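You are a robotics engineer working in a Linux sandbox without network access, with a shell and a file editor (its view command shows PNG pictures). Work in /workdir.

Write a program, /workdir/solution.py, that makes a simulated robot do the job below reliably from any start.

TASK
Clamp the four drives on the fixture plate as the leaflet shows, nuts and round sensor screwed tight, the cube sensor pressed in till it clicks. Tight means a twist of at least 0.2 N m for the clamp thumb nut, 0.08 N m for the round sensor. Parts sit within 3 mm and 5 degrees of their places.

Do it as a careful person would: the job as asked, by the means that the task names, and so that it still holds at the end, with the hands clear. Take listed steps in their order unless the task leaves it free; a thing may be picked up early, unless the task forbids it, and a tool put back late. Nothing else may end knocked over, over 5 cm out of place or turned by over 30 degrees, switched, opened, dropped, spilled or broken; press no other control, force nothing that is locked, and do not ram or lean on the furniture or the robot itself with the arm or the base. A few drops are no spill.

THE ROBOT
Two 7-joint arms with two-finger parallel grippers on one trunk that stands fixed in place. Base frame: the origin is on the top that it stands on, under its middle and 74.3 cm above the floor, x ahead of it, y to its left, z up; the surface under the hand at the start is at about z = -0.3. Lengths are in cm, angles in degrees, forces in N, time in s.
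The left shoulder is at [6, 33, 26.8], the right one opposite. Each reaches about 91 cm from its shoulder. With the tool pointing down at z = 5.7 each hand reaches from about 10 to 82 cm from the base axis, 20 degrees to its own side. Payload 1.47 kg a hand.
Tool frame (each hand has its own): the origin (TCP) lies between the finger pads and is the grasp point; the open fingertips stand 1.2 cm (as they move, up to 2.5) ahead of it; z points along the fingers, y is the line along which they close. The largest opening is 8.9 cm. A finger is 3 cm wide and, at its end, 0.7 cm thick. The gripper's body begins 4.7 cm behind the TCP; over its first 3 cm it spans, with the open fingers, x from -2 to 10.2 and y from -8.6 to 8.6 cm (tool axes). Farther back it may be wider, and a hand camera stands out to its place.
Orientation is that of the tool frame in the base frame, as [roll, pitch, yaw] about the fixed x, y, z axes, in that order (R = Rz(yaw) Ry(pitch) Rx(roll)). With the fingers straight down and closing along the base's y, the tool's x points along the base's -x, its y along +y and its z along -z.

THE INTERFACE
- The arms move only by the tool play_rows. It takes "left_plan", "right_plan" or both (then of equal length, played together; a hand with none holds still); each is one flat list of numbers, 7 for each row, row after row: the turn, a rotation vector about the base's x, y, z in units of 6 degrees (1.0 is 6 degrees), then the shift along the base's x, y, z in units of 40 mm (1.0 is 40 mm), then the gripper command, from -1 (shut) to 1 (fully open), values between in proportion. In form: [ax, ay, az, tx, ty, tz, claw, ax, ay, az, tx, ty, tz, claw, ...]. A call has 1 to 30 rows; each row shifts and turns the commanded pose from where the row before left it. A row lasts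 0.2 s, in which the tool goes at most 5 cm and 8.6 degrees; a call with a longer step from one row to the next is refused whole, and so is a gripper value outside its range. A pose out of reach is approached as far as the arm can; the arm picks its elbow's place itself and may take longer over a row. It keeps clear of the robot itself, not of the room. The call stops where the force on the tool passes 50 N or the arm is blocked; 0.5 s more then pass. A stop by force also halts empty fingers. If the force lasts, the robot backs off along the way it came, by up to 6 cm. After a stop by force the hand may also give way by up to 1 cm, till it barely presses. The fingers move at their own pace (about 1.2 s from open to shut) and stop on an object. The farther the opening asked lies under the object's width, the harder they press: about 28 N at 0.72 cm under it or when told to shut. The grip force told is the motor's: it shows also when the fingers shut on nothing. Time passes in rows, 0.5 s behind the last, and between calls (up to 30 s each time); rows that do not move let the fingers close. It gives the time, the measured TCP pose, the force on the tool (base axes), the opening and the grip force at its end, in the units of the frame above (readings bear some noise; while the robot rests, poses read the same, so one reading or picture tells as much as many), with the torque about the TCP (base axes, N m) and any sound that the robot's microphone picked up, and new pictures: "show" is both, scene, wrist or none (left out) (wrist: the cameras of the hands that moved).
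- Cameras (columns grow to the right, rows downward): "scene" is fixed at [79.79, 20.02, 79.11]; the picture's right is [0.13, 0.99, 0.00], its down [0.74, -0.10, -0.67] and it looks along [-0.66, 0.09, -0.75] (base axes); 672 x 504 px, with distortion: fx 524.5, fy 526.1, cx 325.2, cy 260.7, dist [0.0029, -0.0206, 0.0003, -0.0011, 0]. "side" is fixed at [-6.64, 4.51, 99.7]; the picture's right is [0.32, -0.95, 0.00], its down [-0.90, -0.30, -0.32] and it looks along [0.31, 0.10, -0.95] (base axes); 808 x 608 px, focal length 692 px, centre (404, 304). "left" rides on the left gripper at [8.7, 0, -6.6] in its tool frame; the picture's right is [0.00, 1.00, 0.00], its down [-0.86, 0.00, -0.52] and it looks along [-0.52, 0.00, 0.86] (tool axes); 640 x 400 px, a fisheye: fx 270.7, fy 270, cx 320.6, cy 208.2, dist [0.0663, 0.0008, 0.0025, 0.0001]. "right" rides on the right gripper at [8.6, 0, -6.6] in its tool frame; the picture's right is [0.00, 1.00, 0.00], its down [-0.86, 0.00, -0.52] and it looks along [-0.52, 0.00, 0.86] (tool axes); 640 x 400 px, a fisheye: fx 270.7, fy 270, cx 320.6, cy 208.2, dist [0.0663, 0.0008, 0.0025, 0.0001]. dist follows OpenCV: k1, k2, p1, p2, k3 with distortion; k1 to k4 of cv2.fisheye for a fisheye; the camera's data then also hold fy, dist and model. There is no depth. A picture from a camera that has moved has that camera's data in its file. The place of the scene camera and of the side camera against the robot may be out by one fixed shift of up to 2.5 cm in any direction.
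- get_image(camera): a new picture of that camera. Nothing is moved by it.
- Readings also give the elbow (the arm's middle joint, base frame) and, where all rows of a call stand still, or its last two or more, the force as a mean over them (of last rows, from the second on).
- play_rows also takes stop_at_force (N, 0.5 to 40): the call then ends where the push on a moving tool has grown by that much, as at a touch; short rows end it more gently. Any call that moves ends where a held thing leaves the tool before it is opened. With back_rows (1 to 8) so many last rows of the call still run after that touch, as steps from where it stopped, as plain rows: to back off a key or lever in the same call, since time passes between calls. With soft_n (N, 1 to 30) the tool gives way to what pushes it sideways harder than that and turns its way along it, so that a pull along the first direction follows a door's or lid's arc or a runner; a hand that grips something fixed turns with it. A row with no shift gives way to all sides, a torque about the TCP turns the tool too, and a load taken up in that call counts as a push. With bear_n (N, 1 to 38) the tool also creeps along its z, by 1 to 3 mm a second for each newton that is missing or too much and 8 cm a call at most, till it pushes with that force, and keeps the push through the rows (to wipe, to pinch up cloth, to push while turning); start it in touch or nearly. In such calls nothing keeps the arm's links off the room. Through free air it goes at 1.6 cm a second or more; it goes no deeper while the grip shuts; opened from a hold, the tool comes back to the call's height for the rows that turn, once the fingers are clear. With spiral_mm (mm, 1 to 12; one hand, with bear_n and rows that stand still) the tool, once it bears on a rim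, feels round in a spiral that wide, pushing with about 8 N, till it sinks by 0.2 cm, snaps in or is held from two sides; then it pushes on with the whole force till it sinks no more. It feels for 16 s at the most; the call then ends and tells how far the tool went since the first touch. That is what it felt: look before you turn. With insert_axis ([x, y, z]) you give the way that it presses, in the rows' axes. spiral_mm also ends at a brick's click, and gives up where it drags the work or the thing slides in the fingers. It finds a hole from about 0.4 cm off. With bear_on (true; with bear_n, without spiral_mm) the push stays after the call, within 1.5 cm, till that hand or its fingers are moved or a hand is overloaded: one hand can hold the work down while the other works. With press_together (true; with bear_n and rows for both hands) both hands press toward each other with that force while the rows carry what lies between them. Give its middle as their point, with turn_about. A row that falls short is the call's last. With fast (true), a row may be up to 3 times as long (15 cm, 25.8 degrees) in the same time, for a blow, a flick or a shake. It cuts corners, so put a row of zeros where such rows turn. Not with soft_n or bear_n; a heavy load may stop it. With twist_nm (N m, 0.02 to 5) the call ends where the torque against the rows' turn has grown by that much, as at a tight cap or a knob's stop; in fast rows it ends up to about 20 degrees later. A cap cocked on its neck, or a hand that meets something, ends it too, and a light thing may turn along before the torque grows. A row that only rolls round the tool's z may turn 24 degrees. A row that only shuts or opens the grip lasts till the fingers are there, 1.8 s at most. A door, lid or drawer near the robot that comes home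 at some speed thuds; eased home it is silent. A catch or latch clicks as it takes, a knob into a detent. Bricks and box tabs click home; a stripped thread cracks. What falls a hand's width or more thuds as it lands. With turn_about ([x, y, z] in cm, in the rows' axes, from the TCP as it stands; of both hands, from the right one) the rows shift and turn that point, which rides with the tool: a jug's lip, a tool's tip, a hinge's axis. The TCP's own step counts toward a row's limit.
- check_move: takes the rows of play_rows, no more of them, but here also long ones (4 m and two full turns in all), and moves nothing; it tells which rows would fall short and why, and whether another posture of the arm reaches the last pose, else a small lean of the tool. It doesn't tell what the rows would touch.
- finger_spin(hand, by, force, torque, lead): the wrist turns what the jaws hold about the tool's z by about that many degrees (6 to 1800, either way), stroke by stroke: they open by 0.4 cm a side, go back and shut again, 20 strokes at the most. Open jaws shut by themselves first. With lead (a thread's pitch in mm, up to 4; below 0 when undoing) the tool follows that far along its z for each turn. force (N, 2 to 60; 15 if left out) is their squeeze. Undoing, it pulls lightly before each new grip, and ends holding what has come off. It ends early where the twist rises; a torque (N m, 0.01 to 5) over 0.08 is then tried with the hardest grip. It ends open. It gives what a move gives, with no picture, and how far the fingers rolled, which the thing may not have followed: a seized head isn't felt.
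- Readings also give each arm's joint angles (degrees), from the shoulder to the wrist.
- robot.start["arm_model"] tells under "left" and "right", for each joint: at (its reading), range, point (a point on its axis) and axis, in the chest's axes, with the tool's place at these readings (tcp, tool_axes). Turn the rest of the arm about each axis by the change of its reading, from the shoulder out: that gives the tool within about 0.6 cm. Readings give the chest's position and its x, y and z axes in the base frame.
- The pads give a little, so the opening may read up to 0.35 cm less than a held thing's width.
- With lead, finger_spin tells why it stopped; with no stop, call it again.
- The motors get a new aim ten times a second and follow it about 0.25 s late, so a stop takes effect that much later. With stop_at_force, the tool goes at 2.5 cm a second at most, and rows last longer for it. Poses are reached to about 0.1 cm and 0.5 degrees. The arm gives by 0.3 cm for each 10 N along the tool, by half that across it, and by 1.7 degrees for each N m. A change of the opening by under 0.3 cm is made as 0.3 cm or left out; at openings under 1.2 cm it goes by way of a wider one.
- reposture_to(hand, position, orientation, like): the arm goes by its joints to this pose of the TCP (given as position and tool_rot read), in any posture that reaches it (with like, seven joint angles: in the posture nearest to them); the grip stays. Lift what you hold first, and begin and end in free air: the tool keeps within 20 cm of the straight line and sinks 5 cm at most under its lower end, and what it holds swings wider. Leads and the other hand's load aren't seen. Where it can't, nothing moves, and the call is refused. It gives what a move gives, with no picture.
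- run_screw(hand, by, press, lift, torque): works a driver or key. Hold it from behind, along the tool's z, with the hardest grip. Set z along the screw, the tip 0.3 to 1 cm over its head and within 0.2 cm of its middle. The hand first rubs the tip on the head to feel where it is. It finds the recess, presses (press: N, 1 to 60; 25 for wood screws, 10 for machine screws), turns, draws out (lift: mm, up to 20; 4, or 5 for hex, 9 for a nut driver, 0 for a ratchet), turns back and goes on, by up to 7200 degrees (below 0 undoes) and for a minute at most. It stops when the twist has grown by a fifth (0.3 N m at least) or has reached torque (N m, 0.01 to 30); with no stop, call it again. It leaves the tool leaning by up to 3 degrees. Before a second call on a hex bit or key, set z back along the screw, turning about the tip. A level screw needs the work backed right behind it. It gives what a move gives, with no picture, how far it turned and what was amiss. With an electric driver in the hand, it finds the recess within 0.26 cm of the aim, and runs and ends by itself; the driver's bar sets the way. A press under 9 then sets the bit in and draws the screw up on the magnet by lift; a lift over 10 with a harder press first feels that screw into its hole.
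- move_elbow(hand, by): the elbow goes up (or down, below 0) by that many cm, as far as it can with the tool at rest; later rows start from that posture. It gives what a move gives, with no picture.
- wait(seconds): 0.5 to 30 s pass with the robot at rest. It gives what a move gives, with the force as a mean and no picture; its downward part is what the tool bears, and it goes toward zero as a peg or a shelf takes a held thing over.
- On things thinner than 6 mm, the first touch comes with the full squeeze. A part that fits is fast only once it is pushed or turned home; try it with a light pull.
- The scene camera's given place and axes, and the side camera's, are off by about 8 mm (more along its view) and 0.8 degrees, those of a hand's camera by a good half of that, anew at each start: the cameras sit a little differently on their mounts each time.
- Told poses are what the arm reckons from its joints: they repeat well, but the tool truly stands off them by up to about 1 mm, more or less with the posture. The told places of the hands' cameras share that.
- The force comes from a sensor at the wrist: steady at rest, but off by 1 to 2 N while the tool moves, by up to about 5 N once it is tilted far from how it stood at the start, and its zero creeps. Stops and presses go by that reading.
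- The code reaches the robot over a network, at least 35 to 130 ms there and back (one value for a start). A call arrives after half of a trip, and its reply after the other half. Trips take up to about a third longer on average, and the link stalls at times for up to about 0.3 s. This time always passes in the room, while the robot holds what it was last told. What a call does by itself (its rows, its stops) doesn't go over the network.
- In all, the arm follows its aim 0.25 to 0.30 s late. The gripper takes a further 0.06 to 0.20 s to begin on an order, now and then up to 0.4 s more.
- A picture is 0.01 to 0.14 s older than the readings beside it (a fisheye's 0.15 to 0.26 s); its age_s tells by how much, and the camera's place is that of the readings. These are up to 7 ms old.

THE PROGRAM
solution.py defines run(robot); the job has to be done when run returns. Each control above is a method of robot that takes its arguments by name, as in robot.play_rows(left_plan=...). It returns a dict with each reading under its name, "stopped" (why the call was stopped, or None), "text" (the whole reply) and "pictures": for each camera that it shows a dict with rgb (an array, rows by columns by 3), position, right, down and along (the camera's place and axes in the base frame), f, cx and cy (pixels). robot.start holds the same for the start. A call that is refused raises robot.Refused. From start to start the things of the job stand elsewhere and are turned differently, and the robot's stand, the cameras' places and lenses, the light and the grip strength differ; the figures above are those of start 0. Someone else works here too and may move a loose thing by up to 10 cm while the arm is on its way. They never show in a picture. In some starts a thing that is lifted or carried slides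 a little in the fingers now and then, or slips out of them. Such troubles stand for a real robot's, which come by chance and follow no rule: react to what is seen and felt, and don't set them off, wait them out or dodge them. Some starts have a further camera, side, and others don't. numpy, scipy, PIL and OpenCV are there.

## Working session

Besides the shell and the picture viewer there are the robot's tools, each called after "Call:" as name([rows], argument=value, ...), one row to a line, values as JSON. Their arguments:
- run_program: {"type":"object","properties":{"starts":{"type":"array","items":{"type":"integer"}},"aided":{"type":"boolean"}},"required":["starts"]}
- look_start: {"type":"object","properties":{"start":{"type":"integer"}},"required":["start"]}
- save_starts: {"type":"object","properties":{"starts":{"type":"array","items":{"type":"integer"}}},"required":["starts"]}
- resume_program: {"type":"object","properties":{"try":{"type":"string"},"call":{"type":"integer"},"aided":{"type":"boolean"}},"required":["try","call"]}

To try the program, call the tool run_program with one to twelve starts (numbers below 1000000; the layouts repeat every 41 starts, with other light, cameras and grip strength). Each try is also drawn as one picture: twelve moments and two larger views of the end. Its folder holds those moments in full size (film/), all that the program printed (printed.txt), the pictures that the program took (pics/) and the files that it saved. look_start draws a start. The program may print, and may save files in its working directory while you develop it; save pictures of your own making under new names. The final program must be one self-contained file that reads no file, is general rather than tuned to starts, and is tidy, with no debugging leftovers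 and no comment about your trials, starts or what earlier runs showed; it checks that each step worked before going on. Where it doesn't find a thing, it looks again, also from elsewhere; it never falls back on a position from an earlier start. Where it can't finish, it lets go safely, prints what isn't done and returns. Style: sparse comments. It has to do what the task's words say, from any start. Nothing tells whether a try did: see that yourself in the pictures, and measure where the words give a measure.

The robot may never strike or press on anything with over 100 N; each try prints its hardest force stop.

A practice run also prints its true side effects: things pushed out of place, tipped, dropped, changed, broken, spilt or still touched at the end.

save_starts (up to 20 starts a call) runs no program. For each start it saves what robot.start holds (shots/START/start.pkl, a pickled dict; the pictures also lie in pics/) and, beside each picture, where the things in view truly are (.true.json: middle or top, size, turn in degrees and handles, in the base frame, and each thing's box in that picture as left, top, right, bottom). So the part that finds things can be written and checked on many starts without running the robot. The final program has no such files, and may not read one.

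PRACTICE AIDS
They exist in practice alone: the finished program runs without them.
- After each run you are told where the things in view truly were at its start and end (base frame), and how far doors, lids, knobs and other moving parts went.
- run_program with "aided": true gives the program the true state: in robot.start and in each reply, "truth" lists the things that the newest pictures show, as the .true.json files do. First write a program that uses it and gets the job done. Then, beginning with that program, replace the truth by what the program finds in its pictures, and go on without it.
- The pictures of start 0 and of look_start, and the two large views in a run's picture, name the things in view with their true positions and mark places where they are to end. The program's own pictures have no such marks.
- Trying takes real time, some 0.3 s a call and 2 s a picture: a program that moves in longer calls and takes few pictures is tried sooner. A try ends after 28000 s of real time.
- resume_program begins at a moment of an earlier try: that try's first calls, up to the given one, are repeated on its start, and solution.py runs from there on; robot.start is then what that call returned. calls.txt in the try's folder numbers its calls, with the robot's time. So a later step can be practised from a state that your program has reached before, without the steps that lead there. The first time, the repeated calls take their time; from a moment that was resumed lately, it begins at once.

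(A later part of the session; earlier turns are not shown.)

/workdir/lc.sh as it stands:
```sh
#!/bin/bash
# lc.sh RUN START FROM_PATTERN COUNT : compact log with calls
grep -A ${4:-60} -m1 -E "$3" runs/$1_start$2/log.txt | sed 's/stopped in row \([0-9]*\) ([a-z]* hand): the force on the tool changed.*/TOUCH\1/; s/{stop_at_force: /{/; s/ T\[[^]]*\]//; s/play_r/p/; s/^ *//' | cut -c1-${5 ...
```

Call:
run_program(starts=[8,12,19,22,26,27,28,29,30,31,32,33], aided=true)

```text
start 8: the program ran to its end; ended at 666 s after 337 calls; force stops 0; side effects: none; picture: runs/029_start8/film.png
truly, at the start (base frame, cm): fixture plate middle [23.0, 15.9, 5.3], turned 158.0 degrees; comb block middle [37.5, 7.0, 1.2], turned 69.0 degrees; comb block middle [45.8, 14.3, 1.2], turned 82.0 degrees; red test drive middle [27.2, 31.2, 3.8], turned -96.0 degrees; yellow test drive middle [27.7, 36.4, 3.8], turned -96.0 degrees; blue test drive middle [26.9, 28.7, 3.8], turned -96.0 degrees; green test drive middle [27.4, 33.8, 3.8], turned -96.0 degrees; spacer sleeve middle [35.2, -4.2, 4.0], turned -92.0 degrees; spacer sleeve middle [35.0, -9.8, 4.0], turned -92.0 degrees; clamp bar middle [40.4, 24.0, 0.5], turned 88.0 degrees; clamp thumb nut middle [8.4, 4.4, 0.7], turned -99.0 degrees; clamp thumb nut middle [22.9, -5.3, 1.3], turned -116.0 degrees; round sensor middle [44.0, 2.5, 0.6], turned 76.0 degrees; cube sensor middle [28.1, 1.8, 0.5], turned 63.0 degrees; drive fixture leaflet middle [58.4, 10.6, 13.0], turned -95.0 degrees; peg board middle [28.9, -6.8, 0.8], turned -92.0 degrees
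truly, at the end (base frame, cm): fixture plate middle [23.1, 16.1, 5.3], turned 157.0 degrees; comb block middle [24.9, 20.6, 2.5], turned 157.0 degrees; comb block middle [47.1, 14.2, 0.7], turned 85.0 degrees; red test drive middle [27.2, 31.2, 3.8], turned -96.0 degrees; yellow test drive middle [27.7, 36.4, 3.8], turned -96.0 degrees; blue test drive middle [26.9, 28.7, 3.8], turned -96.0 degrees; green test drive middle [27.4, 33.8, 3.8], turned -96.0 degrees; spacer sleeve middle [35.2, -4.2, 4.0], turned -92.0 degrees; spacer sleeve middle [35.0, -9.8, 4.0], turned -92.0 degrees; clamp bar middle [40.4, 24.0, 0.5], turned 88.0 degrees; clamp thumb nut middle [8.4, 4.4, 0.7], turned -99.0 degrees; clamp thumb nut middle [22.9, -5.3, 1.3], turned -116.0 degrees; round sensor middle [18.3, 23.7, 3.7], turned -81.0 degrees; cube sensor middle [28.1, 1.8, 0.5], turned 63.0 degrees
Trying again: the round sensor slipped out of the fingers.
Trying again: the second comb slipped out of the fingers.
Trying again: no hand can get at the second comb.
Trying again: no hand can get at the second comb.
Trying again: no hand can get at the second comb.
Trying again: no hand can get at the second comb.
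Trying again: no hand can get at the second comb.
Trying again: no hand can get at the second comb.
Stopping: no hand can get at the second comb.
Not done: second comb, red drive, yellow drive, blue drive, green drive, first sleeve, second sleeve, clamp bar, first thumb nut, second thumb nut, cube sensor.

start 12: the program ran to its end; ended at 1264 s after 537 calls; force stops 0; side effects: none; picture: runs/029_start12/film.png
truly, at the start (base frame, cm): fixture plate middle [25.6, 14.9, 5.4], turned 15.0 degrees; comb block middle [49.2, 24.3, 1.3], turned 100.0 degrees; comb block middle [47.0, 2.5, 1.3], turned 84.0 degrees; red test drive middle [31.8, 29.4, 3.9], turned -92.0 degrees; yellow test drive middle [32.0, 34.6, 3.9], turned -92.0 degrees; blue test drive middle [31.7, 26.8, 3.9], turned -92.0 degrees; green test drive middle [31.9, 32.0, 3.9], turned -92.0 degrees; spacer sleeve middle [29.3, -0.2, 4.1], turned -71.0 degrees; spacer sleeve middle [31.1, -5.5, 4.1], turned -71.0 degrees; clamp bar middle [41.1, 14.9, 0.6], turned -87.0 degrees; clamp thumb nut middle [44.5, -6.3, 0.8], turned 69.0 degrees; clamp thumb nut middle [21.6, -0.6, 1.4], turned 169.0 degrees; round sensor middle [13.3, -15.5, 0.7], turned -6.0 degrees; cube sensor middle [49.2, 14.8, 0.6], turned -124.0 degrees; drive fixture leaflet middle [62.9, 11.4, 13.1], turned -92.0 degrees; peg board middle [24.4, -4.8, 0.9], turned -71.0 degrees
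truly, at the end (base frame, cm): fixture plate middle [25.7, 14.9, 5.4], turned 15.0 degrees; comb block middle [24.4, 19.7, 2.6], turned -165.0 degrees; comb block middle [27.0, 10.2, 2.6], turned 15.0 degrees; red test drive middle [22.0, 14.0, 5.4], turned 15.0 degrees; yellow test drive middle [24.5, 14.5, 5.4], turned 16.0 degrees; blue test drive middle [27.0, 15.2, 5.4], turned 16.0 degrees; green test drive middle [29.5, 15.9, 5.4], turned 16.0 degrees; spacer sleeve middle [18.7, 13.1, 5.3], turned -73.0 degrees; spacer sleeve middle [32.6, 16.8, 5.3], turned -80.0 degrees; clamp bar middle [25.7, 14.9, 9.7], turned -165.0 degrees; clamp thumb nut middle [32.6, 16.9, 11.1], turned 28.0 degrees; clamp thumb nut middle [18.7, 13.0, 11.1], turned 170.0 degrees; round sensor middle [34.2, 11.9, 3.8], turned 133.0 degrees; cube sensor middle [25.7, 14.9, 11.2], turned 105.0 degrees
The fixture is built.

start 19: the program ran to its end; ended at 1299 s after 608 calls; force stops 0; side effects: none; picture: runs/029_start19/film.png
truly, at the start (base frame, cm): fixture plate middle [26.3, 19.2, 4.8], turned -83.0 degrees; comb block middle [41.1, 37.1, 0.6], turned 108.0 degrees; comb block middle [43.7, 6.7, 0.6], turned 88.0 degrees; red test drive middle [25.3, 34.8, 3.2], turned -87.0 degrees; yellow test drive middle [25.0, 40.0, 3.2], turned -87.0 degrees; blue test drive middle [25.4, 32.2, 3.2], turned -87.0 degrees; green test drive middle [25.2, 37.4, 3.2], turned -87.0 degrees; spacer sleeve middle [36.9, 3.7, 3.4], turned -81.0 degrees; spacer sleeve middle [37.8, -1.8, 3.4], turned -81.0 degrees; clamp bar middle [36.9, 21.9, 0.0], turned -86.0 degrees; clamp thumb nut middle [10.6, 21.0, 0.1], turned 160.0 degrees; clamp thumb nut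 middle [27.7, -0.5, 0.7], turned 95.0 degrees; round sensor middle [43.0, 18.5, 0.0], turned 93.0 degrees; cube sensor middle [33.6, 2.1, 0.5], turned 27.0 degrees; peg board middle [31.3, 0.0, 0.2], turned -81.0 degrees; drive fixture leaflet middle [58.5, 22.9, 12.4], turned -83.0 degrees
truly, at the end (base frame, cm): fixture plate middle [26.5, 19.3, 4.8], turned -84.0 degrees; comb block middle [31.4, 19.8, 1.9], turned 96.0 degrees; comb block middle [21.7, 18.9, 1.9], turned -84.0 degrees; red test drive middle [26.2, 23.3, 4.7], turned -85.0 degrees; yellow test drive middle [26.5, 20.7, 4.7], turned -85.0 degrees; blue test drive middle [26.7, 18.1, 4.7], turned -85.0 degrees; green test drive middle [27.0, 15.5, 4.7], turned -85.0 degrees; spacer sleeve middle [25.8, 26.5, 4.6], turned -84.0 degrees; spacer sleeve middle [27.3, 12.2, 4.6], turned -79.0 degrees; clamp bar middle [26.6, 19.4, 9.1], turned 96.0 degrees; clamp thumb nut middle [27.2, 12.2, 10.4], turned 144.0 degrees; clamp thumb nut middle [25.7, 26.5, 10.4], turned 90.0 degrees; round sensor middle [22.1, 11.4, 3.1], turned -54.0 degrees; cube sensor middle [26.6, 19.4, 10.6], turned -84.0 degrees
Trying again: the first thumb nut is no longer where it was.
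The fixture is built.

start 22: the program ran to its end; ended at 1405 s after 600 calls; force stops 0; side effects: none; picture: runs/029_start22/film.png
truly, at the start (base frame, cm): fixture plate middle [16.2, 16.9, 5.2], turned -87.0 degrees; comb block middle [28.2, 14.0, 1.1], turned -94.0 degrees; comb block middle [40.3, 10.9, 1.1], turned 75.0 degrees; red test drive middle [23.2, 32.4, 3.7], turned -91.0 degrees; yellow test drive middle [23.3, 37.6, 3.7], turned -91.0 degrees; blue test drive middle [23.2, 29.8, 3.7], turned -91.0 degrees; green test drive middle [23.3, 35.0, 3.7], turned -91.0 degrees; spacer sleeve middle [21.8, 2.0, 3.9], turned -83.0 degrees; spacer sleeve middle [22.4, -3.6, 3.9], turned -83.0 degrees; clamp bar middle [34.3, 18.3, 0.4], turned -89.0 degrees; clamp thumb nut middle [8.6, -0.9, 1.2], turned -107.0 degrees; clamp thumb nut middle [40.7, -8.6, 0.6], turned 97.0 degrees; round sensor middle [34.1, -2.9, 0.5], turned 126.0 degrees; cube sensor middle [28.6, -4.1, 0.4], turned 165.0 degrees; drive fixture leaflet middle [54.5, 15.2, 12.9], turned -91.0 degrees; memory strip middle [24.3, -14.7, 1.8], turned -1.0 degrees
truly, at the end (base frame, cm): fixture plate middle [16.3, 16.9, 5.2], turned -87.0 degrees; comb block middle [21.2, 17.3, 2.4], turned 93.0 degrees; comb block middle [11.4, 16.7, 2.4], turned -87.0 degrees; red test drive middle [16.1, 20.9, 5.2], turned -86.0 degrees; yellow test drive middle [16.4, 18.3, 5.2], turned -87.0 degrees; blue test drive middle [16.3, 15.7, 5.2], turned -86.0 degrees; green test drive middle [16.5, 13.1, 5.2], turned -86.0 degrees; spacer sleeve middle [16.0, 24.1, 5.1], turned -63.0 degrees; spacer sleeve middle [16.7, 9.8, 5.1], turned -93.0 degrees; clamp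 bar middle [16.3, 16.9, 9.6], turned -86.0 degrees; clamp thumb nut middle [16.7, 9.7, 10.9], turned -99.0 degrees; clamp thumb nut middle [15.9, 24.1, 10.9], turned 95.0 degrees; round sensor middle [11.5, 9.3, 3.6], turned -103.0 degrees; cube sensor middle [16.3, 16.9, 11.0], turned 94.0 degrees
Trying again: the second sleeve is no longer where it was.
The fixture is built.

start 26: the program ran to its end; ended at 1320 s after 586 calls; force stops 0; side effects: none; picture: runs/029_start26/film.png
truly, at the start (base frame, cm): fixture plate middle [27.7, 17.9, 4.8], turned -85.0 degrees; comb block middle [35.7, 36.1, 0.7], turned 177.0 degrees; comb block middle [47.5, 15.8, 0.7], turned 98.0 degrees; red test drive middle [22.0, 34.1, 3.3], turned -78.0 degrees; yellow test drive middle [20.9, 39.2, 3.3], turned -78.0 degrees; blue test drive middle [22.6, 31.6, 3.3], turned -78.0 degrees; green test drive middle [21.4, 36.6, 3.3], turned -78.0 degrees; spacer sleeve middle [32.8, 4.5, 3.4], turned -87.0 degrees; spacer sleeve middle [33.1, -1.1, 3.4], turned -87.0 degrees; clamp bar middle [40.4, 19.2, 0.0], turned -88.0 degrees; clamp thumb nut middle [41.5, 0.1, 0.1], turned 126.0 degrees; clamp thumb nut middle [47.9, 0.7, 0.1], turned -46.0 degrees; round sensor middle [20.3, -0.7, 0.7], turned -39.0 degrees; cube sensor middle [13.6, 20.0, 0.0], turned 133.0 degrees; peg board middle [26.7, 1.4, 0.3], turned -87.0 degrees; memory strip middle [32.8, -12.0, 1.3], turned 5.0 degrees
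truly, at the end (base frame, cm): fixture plate middle [27.8, 17.8, 4.8], turned -83.0 degrees; comb block middle [22.9, 17.3, 2.0], turned -83.0 degrees; comb block middle [32.7, 18.4, 2.0], turned 97.0 degrees; red test drive middle [27.4, 21.7, 4.8], turned -84.0 degrees; yellow test drive middle [27.7, 19.2, 4.8], turned -84.0 degrees; blue test drive middle [28.0, 16.6, 4.8], turned -84.0 degrees; green test drive middle [28.3, 14.0, 4.8], turned -84.0 degrees; spacer sleeve middle [27.0, 25.0, 4.6], turned -84.0 degrees; spacer sleeve middle [28.7, 10.6, 4.6], turned -83.0 degrees; clamp bar middle [27.8, 17.9, 9.1], turned -83.0 degrees; clamp thumb nut middle [28.6, 10.7, 10.4], turned -155.0 degrees; clamp thumb nut middle [26.9, 25.0, 10.4], turned -68.0 degrees; round sensor middle [23.5, 9.8, 3.2], turned -133.0 degrees; cube sensor middle [27.8, 17.9, 10.6], turned -84.0 degrees
Trying again: the round sensor is no longer where it was.
The fixture is built.

start 27: the program ran to its end; ended at 1459 s after 902 calls; force stops 0; side effects: none; picture: runs/029_start27/film.png
truly, at the start (base frame, cm): fixture plate middle [18.0, 18.8, 4.6], turned -12.0 degrees; comb block middle [44.7, 17.4, 0.5], turned 109.0 degrees; comb block middle [36.4, 40.1, 0.5], turned 22.0 degrees; red test drive middle [23.2, 35.2, 3.1], turned -77.0 degrees; yellow test drive middle [22.0, 40.3, 3.1], turned -77.0 degrees; blue test drive middle [23.8, 32.7, 3.1], turned -77.0 degrees; green test drive middle [22.6, 37.7, 3.1], turned -77.0 degrees; spacer sleeve middle [35.8, 6.8, 3.3], turned -83.0 degrees; spacer sleeve middle [36.4, 1.3, 3.3], turned -83.0 degrees; clamp bar middle [37.0, 21.0, -0.2], turned -91.0 degrees; clamp thumb nut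 middle [32.2, 13.0, 0.0], turned -93.0 degrees; clamp thumb nut middle [7.6, -5.7, 0.0], turned -45.0 degrees; round sensor middle [45.4, 5.2, -0.1], turned 46.0 degrees; cube sensor middle [14.3, -5.0, -0.2], turned 18.0 degrees; drive fixture leaflet middle [57.6, 24.5, 12.3], turned -83.0 degrees; peg board middle [29.9, 3.3, 0.1], turned -83.0 degrees
truly, at the end (base frame, cm): fixture plate middle [18.0, 18.8, 4.6], turned -12.0 degrees; comb block middle [19.0, 23.6, 1.8], turned 168.0 degrees; comb block middle [17.1, 14.0, 1.8], turned -11.0 degrees; red test drive middle [14.1, 19.3, 5.3], turned -12.0 degrees; yellow test drive middle [16.8, 19.1, 4.6], turned -12.0 degrees; blue test drive middle [19.3, 18.6, 4.6], turned -11.0 degrees; green test drive middle [21.9, 18.0, 4.6], turned -11.0 degrees; spacer sleeve middle [10.9, 20.3, 4.5], turned -73.0 degrees; spacer sleeve middle [25.1, 17.4, 4.5], turned -79.0 degrees; clamp bar middle [18.1, 18.9, 9.7], turned -12.0 degrees; clamp thumb nut middle [32.2, 13.0, 0.0], turned -93.0 degrees; clamp thumb nut middle [7.6, -5.7, 0.0], turned -45.0 degrees; round sensor middle [24.2, 12.2, 3.0], turned -83.0 degrees; cube sensor middle [14.3, -5.0, -0.2], turned 18.0 degrees
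Trying again: the round sensor slipped out of the fingers.
Trying again: the red drive does not go into its seat.
Trying again: the clamp bar is not seen in its seat.
Trying again: the clamp bar is not seen in its seat.
Trying again: the clamp bar is not seen in its seat.
Trying again: the clamp bar is not seen in its seat.
Trying again: the clamp bar is not seen in its seat.
Trying again: the clamp bar is not seen in its seat.
Trying again: the clamp bar is not seen in its seat.
Stopping: the clamp bar is not seen in its seat.
Not done: clamp bar, first thumb nut, second thumb nut, cube sensor.

start 28: the program ran to its end; ended at 1349 s after 610 calls; force stops 0; side effects: none; picture: runs/029_start28/film.png
truly, at the start (base frame, cm): fixture plate middle [22.3, 22.0, 5.4], turned 83.0 degrees; comb block middle [48.5, 32.7, 1.3], turned 94.0 degrees; comb block middle [45.6, 5.4, 1.3], turned -102.0 degrees; red test drive middle [26.0, 39.1, 3.9], turned -88.0 degrees; yellow test drive middle [25.8, 44.3, 3.9], turned -88.0 degrees; blue test drive middle [26.1, 36.5, 3.9], turned -88.0 degrees; green test drive middle [25.9, 41.7, 3.9], turned -88.0 degrees; spacer sleeve middle [38.1, 6.0, 4.0], turned -84.0 degrees; spacer sleeve middle [38.7, 0.4, 4.0], turned -84.0 degrees; clamp bar middle [42.4, 24.4, 0.6], turned -83.0 degrees; clamp thumb nut middle [39.0, 42.3, 0.7], turned 124.0 degrees; clamp thumb nut middle [34.2, 18.4, 0.7], turned -166.0 degrees; round sensor middle [20.2, 8.4, 0.6], turned -149.0 degrees; cube sensor middle [34.3, 4.3, 1.2], turned 14.0 degrees; peg board middle [32.2, 2.5, 0.9], turned -84.0 degrees; memory strip middle [33.8, -7.9, 1.9], turned 3.0 degrees
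truly, at the end (base frame, cm): fixture plate middle [22.2, 22.1, 5.4], turned 84.0 degrees; comb block middle [17.4, 22.7, 2.6], turned -96.0 degrees; comb block middle [27.0, 21.6, 2.6], turned 84.0 degrees; red test drive middle [21.8, 18.3, 5.4], turned 84.0 degrees; yellow test drive middle [22.1, 20.9, 5.4], turned 84.0 degrees; blue test drive middle [22.4, 23.5, 5.4], turned 84.0 degrees; green test drive middle [22.7, 26.0, 5.4], turned 84.0 degrees; spacer sleeve middle [21.5, 15.0, 5.2], turned -98.0 degrees; spacer sleeve middle [22.9, 29.4, 5.2], turned -103.0 degrees; clamp bar middle [22.3, 22.2, 9.7], turned -96.0 degrees; clamp thumb nut middle [22.9, 29.3, 11.0], turned 114.0 degrees; clamp thumb nut middle [21.5, 15.0, 11.0], turned 142.0 degrees; round sensor middle [28.1, 29.0, 3.7], turned 85.0 degrees; cube sensor middle [22.3, 22.2, 11.2], turned -96.0 degrees
Trying again: the second sleeve is no longer where it was.
Trying again: the cube sensor is no longer where it was.
Trying again: the cube sensor is no longer where it was.
The fixture is built.

start 29: the program ran to its end; ended at 1471 s after 666 calls; force stops 0; side effects: none; picture: runs/029_start29/film.png
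truly, at the start (base frame, cm): fixture plate middle [26.3, 20.8, 5.2], turned -90.0 degrees; comb block middle [43.9, 39.7, 1.1], turned -96.0 degrees; comb block middle [44.9, 11.1, 1.1], turned 98.0 degrees; red test drive middle [29.7, 38.3, 3.7], turned -95.0 degrees; yellow test drive middle [30.2, 43.4, 3.7], turned -95.0 degrees; blue test drive middle [29.4, 35.7, 3.7], turned -95.0 degrees; green test drive middle [29.9, 40.9, 3.7], turned -95.0 degrees; spacer sleeve middle [36.6, 4.7, 3.9], turned -88.0 degrees; spacer sleeve middle [36.8, -0.9, 3.9], turned -88.0 degrees; clamp bar middle [38.8, 20.0, 0.4], turned -91.0 degrees; clamp thumb nut middle [15.1, 16.0, 0.6], turned -56.0 degrees; clamp thumb nut middle [15.8, 23.3, 0.6], turned 106.0 degrees; round sensor middle [41.5, 2.1, 0.5], turned 40.0 degrees; cube sensor middle [5.1, 6.5, 0.4], turned 4.0 degrees; drive holder middle [29.8, 39.6, 0.8], turned -95.0 degrees; drive fixture leaflet middle [58.7, 20.8, 12.9], turned -90.0 degrees
truly, at the end (base frame, cm): fixture plate middle [26.2, 20.9, 5.2], turned -89.0 degrees; comb block middle [21.3, 20.8, 2.4], turned -89.0 degrees; comb block middle [31.2, 20.9, 2.4], turned 91.0 degrees; red test drive middle [26.2, 24.7, 5.2], turned -89.0 degrees; yellow test drive middle [26.1, 22.2, 5.2], turned -89.0 degrees; blue test drive middle [26.2, 19.6, 5.2], turned -90.0 degrees; green test drive middle [26.2, 16.9, 5.2], turned -89.0 degrees; spacer sleeve middle [26.1, 28.1, 5.1], turned -75.0 degrees; spacer sleeve middle [26.3, 13.7, 5.1], turned -91.0 degrees; clamp bar middle [26.2, 20.9, 9.5], turned -89.0 degrees; clamp thumb nut middle [26.3, 13.7, 10.9], turned -122.0 degrees; clamp thumb nut middle [26.1, 28.1, 10.9], turned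 90.0 degrees; round sensor middle [21.1, 13.5, 3.6], turned 149.0 degrees; cube sensor middle [26.2, 20.9, 11.0], turned 1.0 degrees
Trying again: the clamp bar is no longer where it was.
Trying again: the clamp bar slipped out of the fingers.
Trying again: the second thumb nut slipped out of the fingers.
The fixture is built.

start 30: the program ran to its end; ended at 1348 s after 626 calls; force stops 0; side effects: none; picture: runs/029_start30/film.png
truly, at the start (base frame, cm): fixture plate middle [27.0, 20.8, 5.0], turned -89.0 degrees; comb block middle [44.6, 31.9, 0.9], turned 70.0 degrees; comb block middle [43.3, 17.6, 0.9], turned 86.0 degrees; red test drive middle [28.8, 38.1, 3.5], turned -82.0 degrees; yellow test drive middle [28.1, 43.3, 3.5], turned -82.0 degrees; blue test drive middle [29.2, 35.5, 3.5], turned -82.0 degrees; green test drive middle [28.4, 40.7, 3.5], turned -82.0 degrees; spacer sleeve middle [38.3, 3.8, 3.6], turned -103.0 degrees; spacer sleeve middle [37.0, -1.6, 3.6], turned -103.0 degrees; clamp bar middle [38.3, 20.7, 0.2], turned -89.0 degrees; clamp thumb nut middle [7.5, 4.3, 0.3], turned -110.0 degrees; clamp thumb nut middle [16.5, 10.0, 0.3], turned 133.0 degrees; round sensor middle [7.1, 16.3, 0.2], turned -21.0 degrees; cube sensor middle [44.9, 3.5, 0.2], turned 7.0 degrees; peg board middle [31.6, 2.6, 0.5], turned -103.0 degrees; memory strip middle [29.9, -9.4, 1.5], turned 1.0 degrees
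truly, at the end (base frame, cm): fixture plate middle [26.9, 21.0, 5.0], turned -90.0 degrees; comb block middle [22.1, 21.0, 2.2], turned -89.0 degrees; comb block middle [31.9, 21.0, 2.2], turned 90.0 degrees; red test drive middle [27.0, 24.9, 5.0], turned -90.0 degrees; yellow test drive middle [27.0, 22.3, 5.0], turned -90.0 degrees; blue test drive middle [27.0, 19.7, 5.0], turned -90.0 degrees; green test drive middle [27.1, 17.1, 5.0], turned -90.0 degrees; spacer sleeve middle [26.9, 28.2, 4.8], turned -89.0 degrees; spacer sleeve middle [27.0, 13.8, 4.8], turned -90.0 degrees; clamp bar middle [26.9, 21.1, 9.3], turned -90.0 degrees; clamp thumb nut middle [27.0, 13.8, 10.6], turned -160.0 degrees; clamp thumb nut middle [26.9, 28.2, 10.6], turned 125.0 degrees; round sensor middle [21.8, 13.5, 3.3], turned -120.0 degrees; cube sensor middle [26.9, 21.1, 10.8], turned -90.0 degrees
Trying again: the cube sensor is no longer where it was.
The fixture is built.

start 31: the program ran to its end; ended at 1213 s after 546 calls; force stops 0; side effects: none; picture: runs/029_start31/film.png
truly, at the start (base frame, cm): fixture plate middle [30.4, 12.3, 4.6], turned -92.0 degrees; comb block middle [13.1, 20.3, 0.5], turned 104.0 degrees; comb block middle [47.5, -3.7, 0.5], turned 103.0 degrees; red test drive middle [31.7, 29.1, 3.1], turned -95.0 degrees; yellow test drive middle [32.2, 34.3, 3.1], turned -95.0 degrees; blue test drive middle [31.5, 26.5, 3.1], turned -95.0 degrees; green test drive middle [32.0, 31.7, 3.1], turned -95.0 degrees; spacer sleeve middle [39.9, -2.8, 3.3], turned -90.0 degrees; spacer sleeve middle [39.9, -8.4, 3.3], turned -90.0 degrees; clamp bar middle [46.7, 21.8, -0.1], turned 79.0 degrees; clamp thumb nut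 middle [32.7, -9.7, 0.6], turned -74.0 degrees; clamp thumb nut middle [46.8, -12.8, 0.0], turned -91.0 degrees; round sensor middle [17.1, -9.5, -0.1], turned 115.0 degrees; cube sensor middle [12.2, 5.0, -0.2], turned 60.0 degrees; drive fixture leaflet middle [62.2, 10.1, 12.3], turned -94.0 degrees; peg board middle [33.7, -5.5, 0.1], turned -90.0 degrees
truly, at the end (base frame, cm): fixture plate middle [30.5, 12.4, 4.6], turned -92.0 degrees; comb block middle [25.5, 12.6, 1.8], turned -92.0 degrees; comb block middle [35.3, 12.2, 1.8], turned 88.0 degrees; red test drive middle [30.7, 16.3, 4.6], turned -92.0 degrees; yellow test drive middle [30.5, 13.7, 4.6], turned -92.0 degrees; blue test drive middle [30.3, 11.1, 4.6], turned -92.0 degrees; green test drive middle [30.2, 8.5, 4.6], turned -92.0 degrees; spacer sleeve middle [30.6, 19.7, 4.5], turned -84.0 degrees; spacer sleeve middle [30.3, 5.2, 4.5], turned -89.0 degrees; clamp bar middle [30.5, 12.4, 9.0], turned 89.0 degrees; clamp thumb nut middle [30.7, 19.6, 10.3], turned -93.0 degrees; clamp thumb nut middle [30.2, 5.2, 10.3], turned -100.0 degrees; round sensor middle [25.0, 5.2, 3.0], turned 42.0 degrees; cube sensor middle [30.5, 12.4, 10.4], turned -1.0 degrees
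The fixture is built.

start 32: the program ran to its end; ended at 1396 s after 623 calls; force stops 0; side effects: none; picture: runs/029_start32/film.png
truly, at the start (base frame, cm): fixture plate middle [27.7, 14.5, 5.1], turned -94.0 degrees; comb block middle [44.3, 32.6, 1.0], turned 122.0 degrees; comb block middle [46.1, 15.5, 1.0], turned 75.0 degrees; red test drive middle [27.4, 29.7, 3.6], turned -91.0 degrees; yellow test drive middle [27.5, 34.9, 3.6], turned -91.0 degrees; blue test drive middle [27.3, 27.1, 3.6], turned -91.0 degrees; green test drive middle [27.4, 32.3, 3.6], turned -91.0 degrees; spacer sleeve middle [32.1, -0.7, 3.8], turned -79.0 degrees; spacer sleeve middle [33.2, -6.1, 3.8], turned -79.0 degrees; clamp bar middle [37.9, 13.3, 0.4], turned -92.0 degrees; clamp thumb nut middle [41.1, 1.3, 0.5], turned -2.0 degrees; clamp thumb nut middle [12.2, 7.4, 0.5], turned -90.0 degrees; round sensor middle [37.1, -3.7, 0.4], turned -20.0 degrees; cube sensor middle [16.4, 20.9, 0.3], turned 147.0 degrees; drive fixture leaflet middle [59.3, 13.0, 12.8], turned -94.0 degrees; drive holder middle [27.4, 31.0, 0.7], turned -91.0 degrees
truly, at the end (base frame, cm): fixture plate middle [27.7, 14.5, 5.1], turned -94.0 degrees; comb block middle [32.6, 14.1, 2.3], turned 86.0 degrees; comb block middle [22.8, 14.8, 2.3], turned -94.0 degrees; red test drive middle [27.9, 18.3, 5.1], turned -94.0 degrees; yellow test drive middle [27.7, 15.8, 5.1], turned -94.0 degrees; blue test drive middle [27.5, 13.1, 5.1], turned -94.0 degrees; green test drive middle [27.5, 10.6, 5.1], turned -94.0 degrees; spacer sleeve middle [28.2, 21.7, 5.0], turned -57.0 degrees; spacer sleeve middle [27.2, 7.4, 5.0], turned -56.0 degrees; clamp bar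 middle [27.7, 14.6, 9.5], turned -94.0 degrees; clamp thumb nut middle [27.3, 7.3, 10.8], turned -31.0 degrees; clamp thumb nut middle [28.2, 21.7, 10.8], turned -173.0 degrees; round sensor middle [22.1, 7.5, 3.5], turned 0.0 degrees; cube sensor middle [27.7, 14.6, 10.9], turned -94.0 degrees
Trying again: the second comb is no longer where it was.
The fixture is built.

start 33: the program ran to its end; ended at 1281 s after 563 calls; force stops 0; side effects: none; picture: runs/029_start33/film.png
truly, at the start (base frame, cm): fixture plate middle [21.5, 14.0, 5.2], turned 4.0 degrees; comb block middle [42.2, 32.5, 1.1], turned 146.0 degrees; comb block middle [48.7, 9.3, 1.1], turned 91.0 degrees; red test drive middle [24.9, 30.4, 3.7], turned -89.0 degrees; yellow test drive middle [24.8, 35.6, 3.7], turned -89.0 degrees; blue test drive middle [25.0, 27.8, 3.7], turned -89.0 degrees; green test drive middle [24.8, 33.0, 3.7], turned -89.0 degrees; spacer sleeve middle [36.1, -2.2, 3.8], turned -86.0 degrees; spacer sleeve middle [36.5, -7.8, 3.8], turned -86.0 degrees; clamp bar middle [43.1, 18.0, 0.4], turned 88.0 degrees; clamp thumb nut middle [43.8, -2.9, 0.5], turned 48.0 degrees; clamp thumb nut middle [35.3, 11.6, 0.5], turned 3.0 degrees; round sensor middle [37.4, 6.0, 0.4], turned 133.0 degrees; cube sensor middle [36.2, 24.4, 0.4], turned -83.0 degrees; drive fixture leaflet middle [61.8, 10.3, 12.8], turned -91.0 degrees; peg board middle [30.1, -5.4, 0.7], turned -86.0 degrees
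truly, at the end (base frame, cm): fixture plate middle [21.5, 14.0, 5.2], turned 4.0 degrees; comb block middle [21.1, 18.9, 2.4], turned -176.0 degrees; comb block middle [21.8, 9.1, 2.4], turned 4.0 degrees; red test drive middle [17.6, 13.7, 5.2], turned 4.0 degrees; yellow test drive middle [20.1, 13.9, 5.2], turned 4.0 degrees; blue test drive middle [22.8, 14.1, 5.2], turned 5.0 degrees; green test drive middle [25.3, 14.2, 5.2], turned 4.0 degrees; spacer sleeve middle [14.3, 13.5, 5.0], turned -59.0 degrees; spacer sleeve middle [28.7, 14.5, 5.0], turned -91.0 degrees; clamp bar middle [21.5, 14.0, 9.5], turned 4.0 degrees; clamp thumb nut middle [14.3, 13.4, 10.8], turned 7.0 degrees; clamp thumb nut middle [28.7, 14.5, 10.8], turned -8.0 degrees; round sensor middle [29.3, 9.3, 3.5], turned -94.0 degrees; cube sensor middle [21.5, 14.0, 11.0], turned -86.0 degrees
Trying again: the first comb is not seen in its seat.
The fixture is built.
```

```bash
cd /workdir && grep -l "leant\|hardest press" runs/029*/log.txt; ./lc.sh 029 27 "STEP red" 130 210 | cut -c1-210 | awk 'NR<45 || NR>85'
```

```text
STEP red drive call 276 t 567.8
PLAN red drive sweep 0 ('left', 'cost 2.4', 'open 1.35', 'seat', array([14.17, 19.54,  1.06])) 0s
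#277 569.8 l p1  p[19.32,23.47,15.41] r[-179.9,-15.3,168.2] F[-0.1,0.0,0.0] w1.32/0.1  
#278 572.5 l repost  p[40.57,11.49,39.14] r[-108.8,-62.9,-142.3] F[0.2,-0.2,-0.1] w1.32/0.0 q[68,-62,-42,157,60,16,-125] d1 
#279 575.4 l repost  p[21.24,34.7,20.05] r[179.8,0.0,13.3] F[-0.1,-0.1,0.1] w1.32/0.1 q[45,-41,-30,152,160,-66,-136] d2 
fit v48 red drive 1 0.25 e0.92 p0.99 s0.91 n64 moved [-0.08 -0.02 -0.  ] off[-0.1  -0.02 -0.04] yaw0.1 tilt0.0/0
#283 581.3 l p19 {5.0} p[21.25,34.71,10.78] r[179.8,0.1,13.2] F[-0.1,0.1,0.3] w1.32/0.1  
fit v49 red drive 1 0.25 e0.86 p0.98 s0.85 n87 moved [0.04 0.01 0.  ] off[-0.06 -0.01 -0.04] yaw0.3 tilt0.0/0
fit v49 red drive 2 0.08 e0.88 p0.99 s0.87 n151 moved [-0.  0. -0.] off[-0.07 -0.01 -0.04] yaw0.2 tilt0.0/0
#286 585.1 l p9 {5.0} p[21.2,34.73,6.81] r[179.8,0.1,13.2] F[-0.1,0.0,0.2] w1.32/0.1  
#287 586.4 l p1  p[21.2,34.73,6.8] r[179.8,0.1,13.2] F[-0.1,0.2,0.2] w0.68/27.9  
#288 588.2 l p6 {38} p[21.28,34.76,9.34] r[179.7,0.0,13.2] F[-0.4,-0.1,-0.5] w0.68/28.2  
#289 590.3 l p7  p[21.22,34.75,20.45] r[179.8,0.0,13.2] F[-0.2,0.0,-0.6] w0.68/28.5  
#290 593.8 l repost  p[13.79,17.55,20.22] r[-179.9,0.2,78.1] F[0.0,0.0,-0.4] w0.68/27.5 q[118,-37,-34,149,158,-65,-3] d3 
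fit v50 fixture plate 1 0.2 e0.60 p0.99 s0.59 n464 moved [-0.01  0.02  0.  ] off[-0.02 -0.04 -0.01] yaw0.5 tilt0.0/0
load v50 close e0.68 n67 wide e0.72 SLID by [-0.01  0.01  0.3 ] 0.4 off[ 0.02  0.1  -0.05] yaw0.4 tilt0.3/4
#294 599.5 l p18 {5.0} p[13.81,17.58,11.56] r[179.9,-0.3,78.1] F[-0.2,0.0,-0.3] w0.68/27.8  
load v51 close e0.68 n71 wide e0.68  by [ 0.1  -0.04  0.  ] 0.1 off[ 0.01  0.26 -0.06] yaw0.4 tilt0.2/3
fit v51 fixture plate 2 0.12 e0.55 p0.96 s0.53 n1108 moved [-0.02  0.    0.01] off[-0.05 -0.04 -0.01] yaw0.6 tilt0.0/0
offer [13.74 17.49  8.61]
#297 601.8 l p1 {8} p[13.81,17.43,11.58] r[179.9,-0.2,78.1] F[-0.2,0.0,-0.4] w0.68/28.0  
#298 603.6 l p12 {4} p[13.78,17.44,10.48] r[180.0,-0.2,78.1] F[-0.5,0.3,1.0] w0.68/27.8  TOUCH6
#299 604.7 l p2 {10} p[13.77,17.44,11.1] r[179.9,-0.2,78.1] F[-0.2,0.0,-0.5] w0.68/28.0  
#300 605.5 l p1 {8} p[13.67,17.54,11.05] r[179.9,-0.2,78.1] F[-0.2,0.0,-0.6] w0.68/28.2  
#301 607.0 l p10 {4} p[13.69,17.49,10.45] r[180.0,-0.2,78.1] F[-0.3,0.1,0.5] w0.68/28.0  TOUCH4
#302 608.0 l p2 {10} p[13.67,17.5,11.05] r[179.9,-0.2,78.1] F[-0.2,0.0,-0.6] w0.68/27.8  
#303 608.9 l p1 {8} p[13.76,17.65,11.04] r[179.9,-0.2,78.1] F[-0.2,0.0,-0.6] w0.68/27.1  
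#304 610.5 l p10 {7} p[13.76,17.61,10.46] r[179.9,-0.2,78.1] F[-0.4,0.4,0.8] w0.68/27.7  TOUCH4
#305 611.5 l p2 {10} p[13.75,17.58,11.04] r[179.9,-0.2,78.1] F[-0.2,0.0,-0.6] w0.68/28.3  
#306 612.4 l p1 {8} p[13.6,17.57,11.02] r[179.9,-0.3,78.1] F[-0.4,-0.1,-0.6] w0.68/28.0  
#307 613.8 l p10 {7} p[13.61,17.5,10.45] r[179.9,-0.2,78.1] F[-0.2,0.2,0.7] w0.68/27.8  TOUCH4
#308 615.0 l p3 {10} p[13.61,17.52,11.06] r[179.9,-0.2,78.2] F[-0.3,0.0,-0.5] w0.68/27.6  
#309 615.9 l p1 {8} p[13.67,17.37,11.05] r[179.9,-0.2,78.1] F[-0.3,0.1,-0.6] w0.68/27.9  
#310 617.3 l p10 {7} p[13.64,17.35,10.48] r[180.0,-0.2,78.1] F[-0.5,0.4,0.9] w0.68/28.0  TOUCH4
#311 618.4 l p2 {10} p[13.66,17.35,11.06] r[179.9,-0.2,78.1] F[-0.4,-0.1,-0.3] w0.68/28.4  
#312 619.2 l p1 {8} p[13.92,17.49,11.02] r[179.9,-0.2,78.2] F[-0.2,-0.1,-0.4] w0.68/27.7  
#313 620.7 l p10 {7} p[13.88,17.47,10.47] r[180.0,-0.2,78.2] F[-0.8,0.2,0.5] w0.68/27.7  TOUCH4
#314 621.9 l p3 {10} p[13.95,17.43,11.05] r[179.9,-0.2,78.1] F[-0.2,-0.1,-0.6] w0.68/27.4  
#315 622.9 l p1 {8} p[13.75,17.3,11.01] r[179.9,-0.2,78.1] F[-0.2,-0.1,-0.6] w0.68/27.6  
#316 624.4 l p10 {7} p[13.81,17.34,10.47] r[179.9,-0.2,78.1] F[-0.4,0.5,0.8] w0.68/27.4  TOUCH4
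#317 625.4 l p2 {10} p[13.78,17.35,11.05] r[179.9,-0.2,78.1] F[-0.2,-0.1,-0.6] w0.68/28.4  
#318 626.3 l p1 {8} p[13.68,17.6,11.06] r[179.9,-0.2,78.1] F[-0.2,-0.1,-0.4] w0.68/27.8  
#319 627.8 l p10 {7} p[13.64,17.56,10.45] r[179.9,-0.2,78.1] F[-0.1,0.2,0.7] w0.68/27.8  TOUCH4
#320 629.0 l p3 {10} p[13.65,17.59,11.11] r[179.9,-0.2,78.1] F[-0.2,-0.1,-0.4] w0.68/28.1  
#363 684.4 l p4 {15} p[21.44,34.76,8.0] r[-180.0,0.3,12.8] F[0.1,0.0,0.3] w0.68/27.8  TOUCH4
offered [0.29 0.02 0.89]
#364 685.5 l p1  p[21.32,34.83,8.0] r[180.0,0.4,12.8] F[-0.1,0.0,0.2] w1.32/0.1  
#365 687.8 l p8 {8} p[21.35,34.77,12.01] r[-180.0,0.3,12.8] F[-0.1,0.0,0.0] w1.32/0.1  
fit v54 red drive 1 0.1 e0.83 p0.99 s0.82 n86 moved [ 0.02 -0.03  0.44] off[ 0.05  0.06 -0.5 ] yaw-0.0 tilt0.8/11
#368 690.4 l p3  p[21.33,34.8,15.48] r[180.0,0.2,12.8] F[0.1,-0.1,0.1] w1.32/0.1  
LOCATE red drive
#369 692.8 l repost  p[44.23,27.63,36.02] r[-135.4,-66.4,-75.0] F[0.2,-0.1,0.0] w1.32/0.1 q[16,-55,-7,163,90,13,-118] d1 
#370 695.0 l repost  p[23.17,28.07,18.58] r[-179.9,-5.8,-89.9] F[-0.2,-0.2,0.2] w1.32/0.0 q[-18,-73,22,169,26,85,-104] d3 
#371 696.9 l p1  p[23.2,28.06,18.59] r[-180.0,-5.7,-89.9] F[-0.2,-0.3,0.1] w8.84/0.1  
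#374 700.3 l repost  p[27.08,35.15,18.61] r[-179.9,-6.4,-180.0] F[0.0,-0.3,-0.2] w8.84/0.1 q[44,-63,-40,159,-33,86,-151] d1 
#377 704.8 l repost  p[30.32,35.16,18.61] r[179.9,-6.2,0.1] F[-0.3,-0.1,0.1] w8.84/0.0 q[-41,-62,32,164,32,70,-34] d3 
#380 709.9 l repost  p[23.16,42.27,18.6] r[-179.8,-5.9,89.8] F[-0.3,-0.2,0.0] w8.84/0.0 q[38,-88,-40,164,-46,103,116] d5 
fit v58 red drive 4 0.25 e0.74 p0.88 s0.65 n211 moved [-0.19 -0.03  0.55] off[-0.14  0.02  0.06] yaw0.1 tilt10.6/11
fit v58 red drive 4 0.25 e0.67 p0.88 s0.59 n210 moved [-0.11 -0.05  0.94] off[-0.08  0.04 -0.  ] yaw0.1 tilt9.0/11
fit v58 red drive 4 0.25 e0.07 p0.05 s0.00 n223 moved [-0.11 -0.02  0.62] off[ -9.08 -15.58   1.18] yaw64.8 tilt2.9/11
fit v58 red drive 4 0.25 e0.07 p0.05 s0.00 n215 moved [-0.08 -0.05 -0.24] off[ -9.05 -15.61   1.32] yaw64.9 tilt2.1/11
fit v58 yellow drive 4 0.25 e0.75 p0.92 s0.69 n222 moved [-0.01 -0.01  0.01] off[-0.02 -0.05 -0.03] yaw0.1 tilt0.0/0
fit v58 blue drive 4 0.25 e0.67 p0.87 s0.58 n204 moved [-0.05  0.01  0.01] off[-0.08 -0.01 -0.03] yaw0.2 tilt0.0/0
fit v58 green drive 4 0.25 e0.74 p0.79 s0.58 n201 moved [0.   0.   0.01] off[-0.02  0.04 -0.03] yaw0.2 tilt0.0/0
fit v58 rack 4 0.25 e0.61 p0.74 s0.45 n262 moved [-0.02  0.01  0.  ] -
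LOCATED red drive [22.97 35.12  4.06] off[-0.13  0.02  0.06] yaw0.1 tilt11.2/11
PLAN red drive sweep 0 ('left', 'cost 2.1', 'open 1.35', 'seat', array([14.13, 19.54,  1.06])) 1s
#383 714.8 l p1  p[23.15,42.28,18.59] r[-179.8,-6.0,89.7] F[-0.3,-0.1,0.2] w1.36/0.0  
#384 718.1 l repost  p[44.25,25.01,43.52] r[96.3,-9.4,40.5] F[-0.3,-0.3,-0.2] w1.36/0.1 q[44,-65,-36,157,56,18,-9] d1 
#385 721.3 l repost  p[23.29,35.24,21.34] r[179.7,-3.8,13.0] F[-0.2,-0.1,0.0] w1.36/0.0 q[51,-43,-32,150,154,-67,-131] d1 
fit v59 red drive 1 0.25 e0.95 p0.99 s0.94 n62 moved [ 0.03  0.   -0.05] off[-0.1   0.03  0.01] yaw-0.0 tilt11.2/11
#389 727.2 l p19 {5.0} p[24.1,35.41,11.79] r[179.7,-3.7,13.1] F[-0.2,0.0,0.3] w1.36/0.0  
fit v60 red drive 1 0.25 e0.88 p0.99 s0.86 n82 moved [ 0.01  0.02 -0.04] off[-0.09  0.05 -0.03] yaw0.1 tilt10.9/11
fit v60 red drive 2 0.08 e0.90 p0.99 s0.90 n145 moved [-0.02 -0.   -0.03] off[-0.11  0.05 -0.05] yaw0.0 tilt10.7/11
#392 731.1 l p9 {5.0} p[23.26,35.21,7.77] r[-179.9,-4.0,13.1] F[-0.3,-0.2,0.2] w1.36/0.0  
#393 732.3 l p1  p[23.26,35.22,7.88] r[-179.9,-4.1,13.1] F[0.0,-0.2,1.5] w0.68/27.8  
#394 734.2 l p6 {38} p[23.21,35.22,10.36] r[-179.9,-4.1,13.1] F[-0.2,-0.1,-0.5] w0.68/27.9  
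#395 736.2 l p7  p[23.26,35.2,21.14] r[-179.9,-4.1,13.0] F[-0.2,-0.2,-0.5] w0.68/28.1  
#396 738.0 l repost  p[27.01,29.8,25.04] r[168.8,-5.8,12.2] F[-0.3,0.1,-0.6] w0.68/27.3 q[59,-42,-34,141,160,-65,-132] d1 
#397 739.9 l repost  p[44.6,15.38,36.4] r[179.3,-68.2,-43.9] F[-0.1,-0.5,-0.2] w0.68/28.0 q[80,-54,-36,145,108,-22,-133] d4 
REFUSED reposture_to reposture_to was refused (it found no way there; nothing moved) [  98.  -65.  -38.  148.   64.   23. -142.] [25.2 -1.5 50.8]
#398 741.4 l repost  p[38.93,4.18,45.89] r[-95.9,-70.0,-155.2] F[0.3,-0.3,0.1] w0.68/28.6 q[87,-58,-36,146,89,3,-139] d3 
#399 742.9 l repost  p[25.11,-1.56,50.84] r[-84.7,-44.8,163.6] F[0.0,-0.5,-0.6] w0.68/28.1 q[94,-62,-36,148,69,27,-145] d5 
#400 744.7 l repost  p[1.34,8.03,39.66] r[-118.9,-9.5,114.8] F[0.2,-0.3,-0.6] w0.68/27.8 q[104,-66,-34,150,30,75,-159] d12 
#401 746.8 l repost  p[11.22,18.91,21.98] r[-172.2,-10.3,81.7] F[0.0,-0.2,0.1] w0.68/27.9 q[135,-85,-41,156,-31,110,-155] d3 
#402 747.8 l repost  p[14.06,19.06,20.3] r[179.9,-14.8,78.6] F[-0.2,-0.1,-0.4] w0.68/28.1 q[137,-83,-43,156,-38,114,-158] d3 
fit v61 fixture plate 1 0.2 e0.61 p0.99 s0.60 n447 moved [ 0.04 -0.05  0.  ] off[-0.   -0.08 -0.01] yaw0.5 tilt0.0/0
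load v61 close e0.59 n49 wide e0.63 SLID by [-0.27  0.03  0.26] 0.4 off[ 0.04  0.3  -0.15] yaw-0.1 tilt0.3/5
#406 753.6 l p18 {5.0} p[14.01,19.28,11.62] r[-180.0,-14.9,78.1] F[0.0,-0.1,-0.3] w0.68/27.3  
load v62 close e0.66 n50 wide e0.68  by [-0.02  0.03  0.  ] 0.2 off[ 0.11  0.29 -0.21] yaw0.6 tilt0.2/4
```

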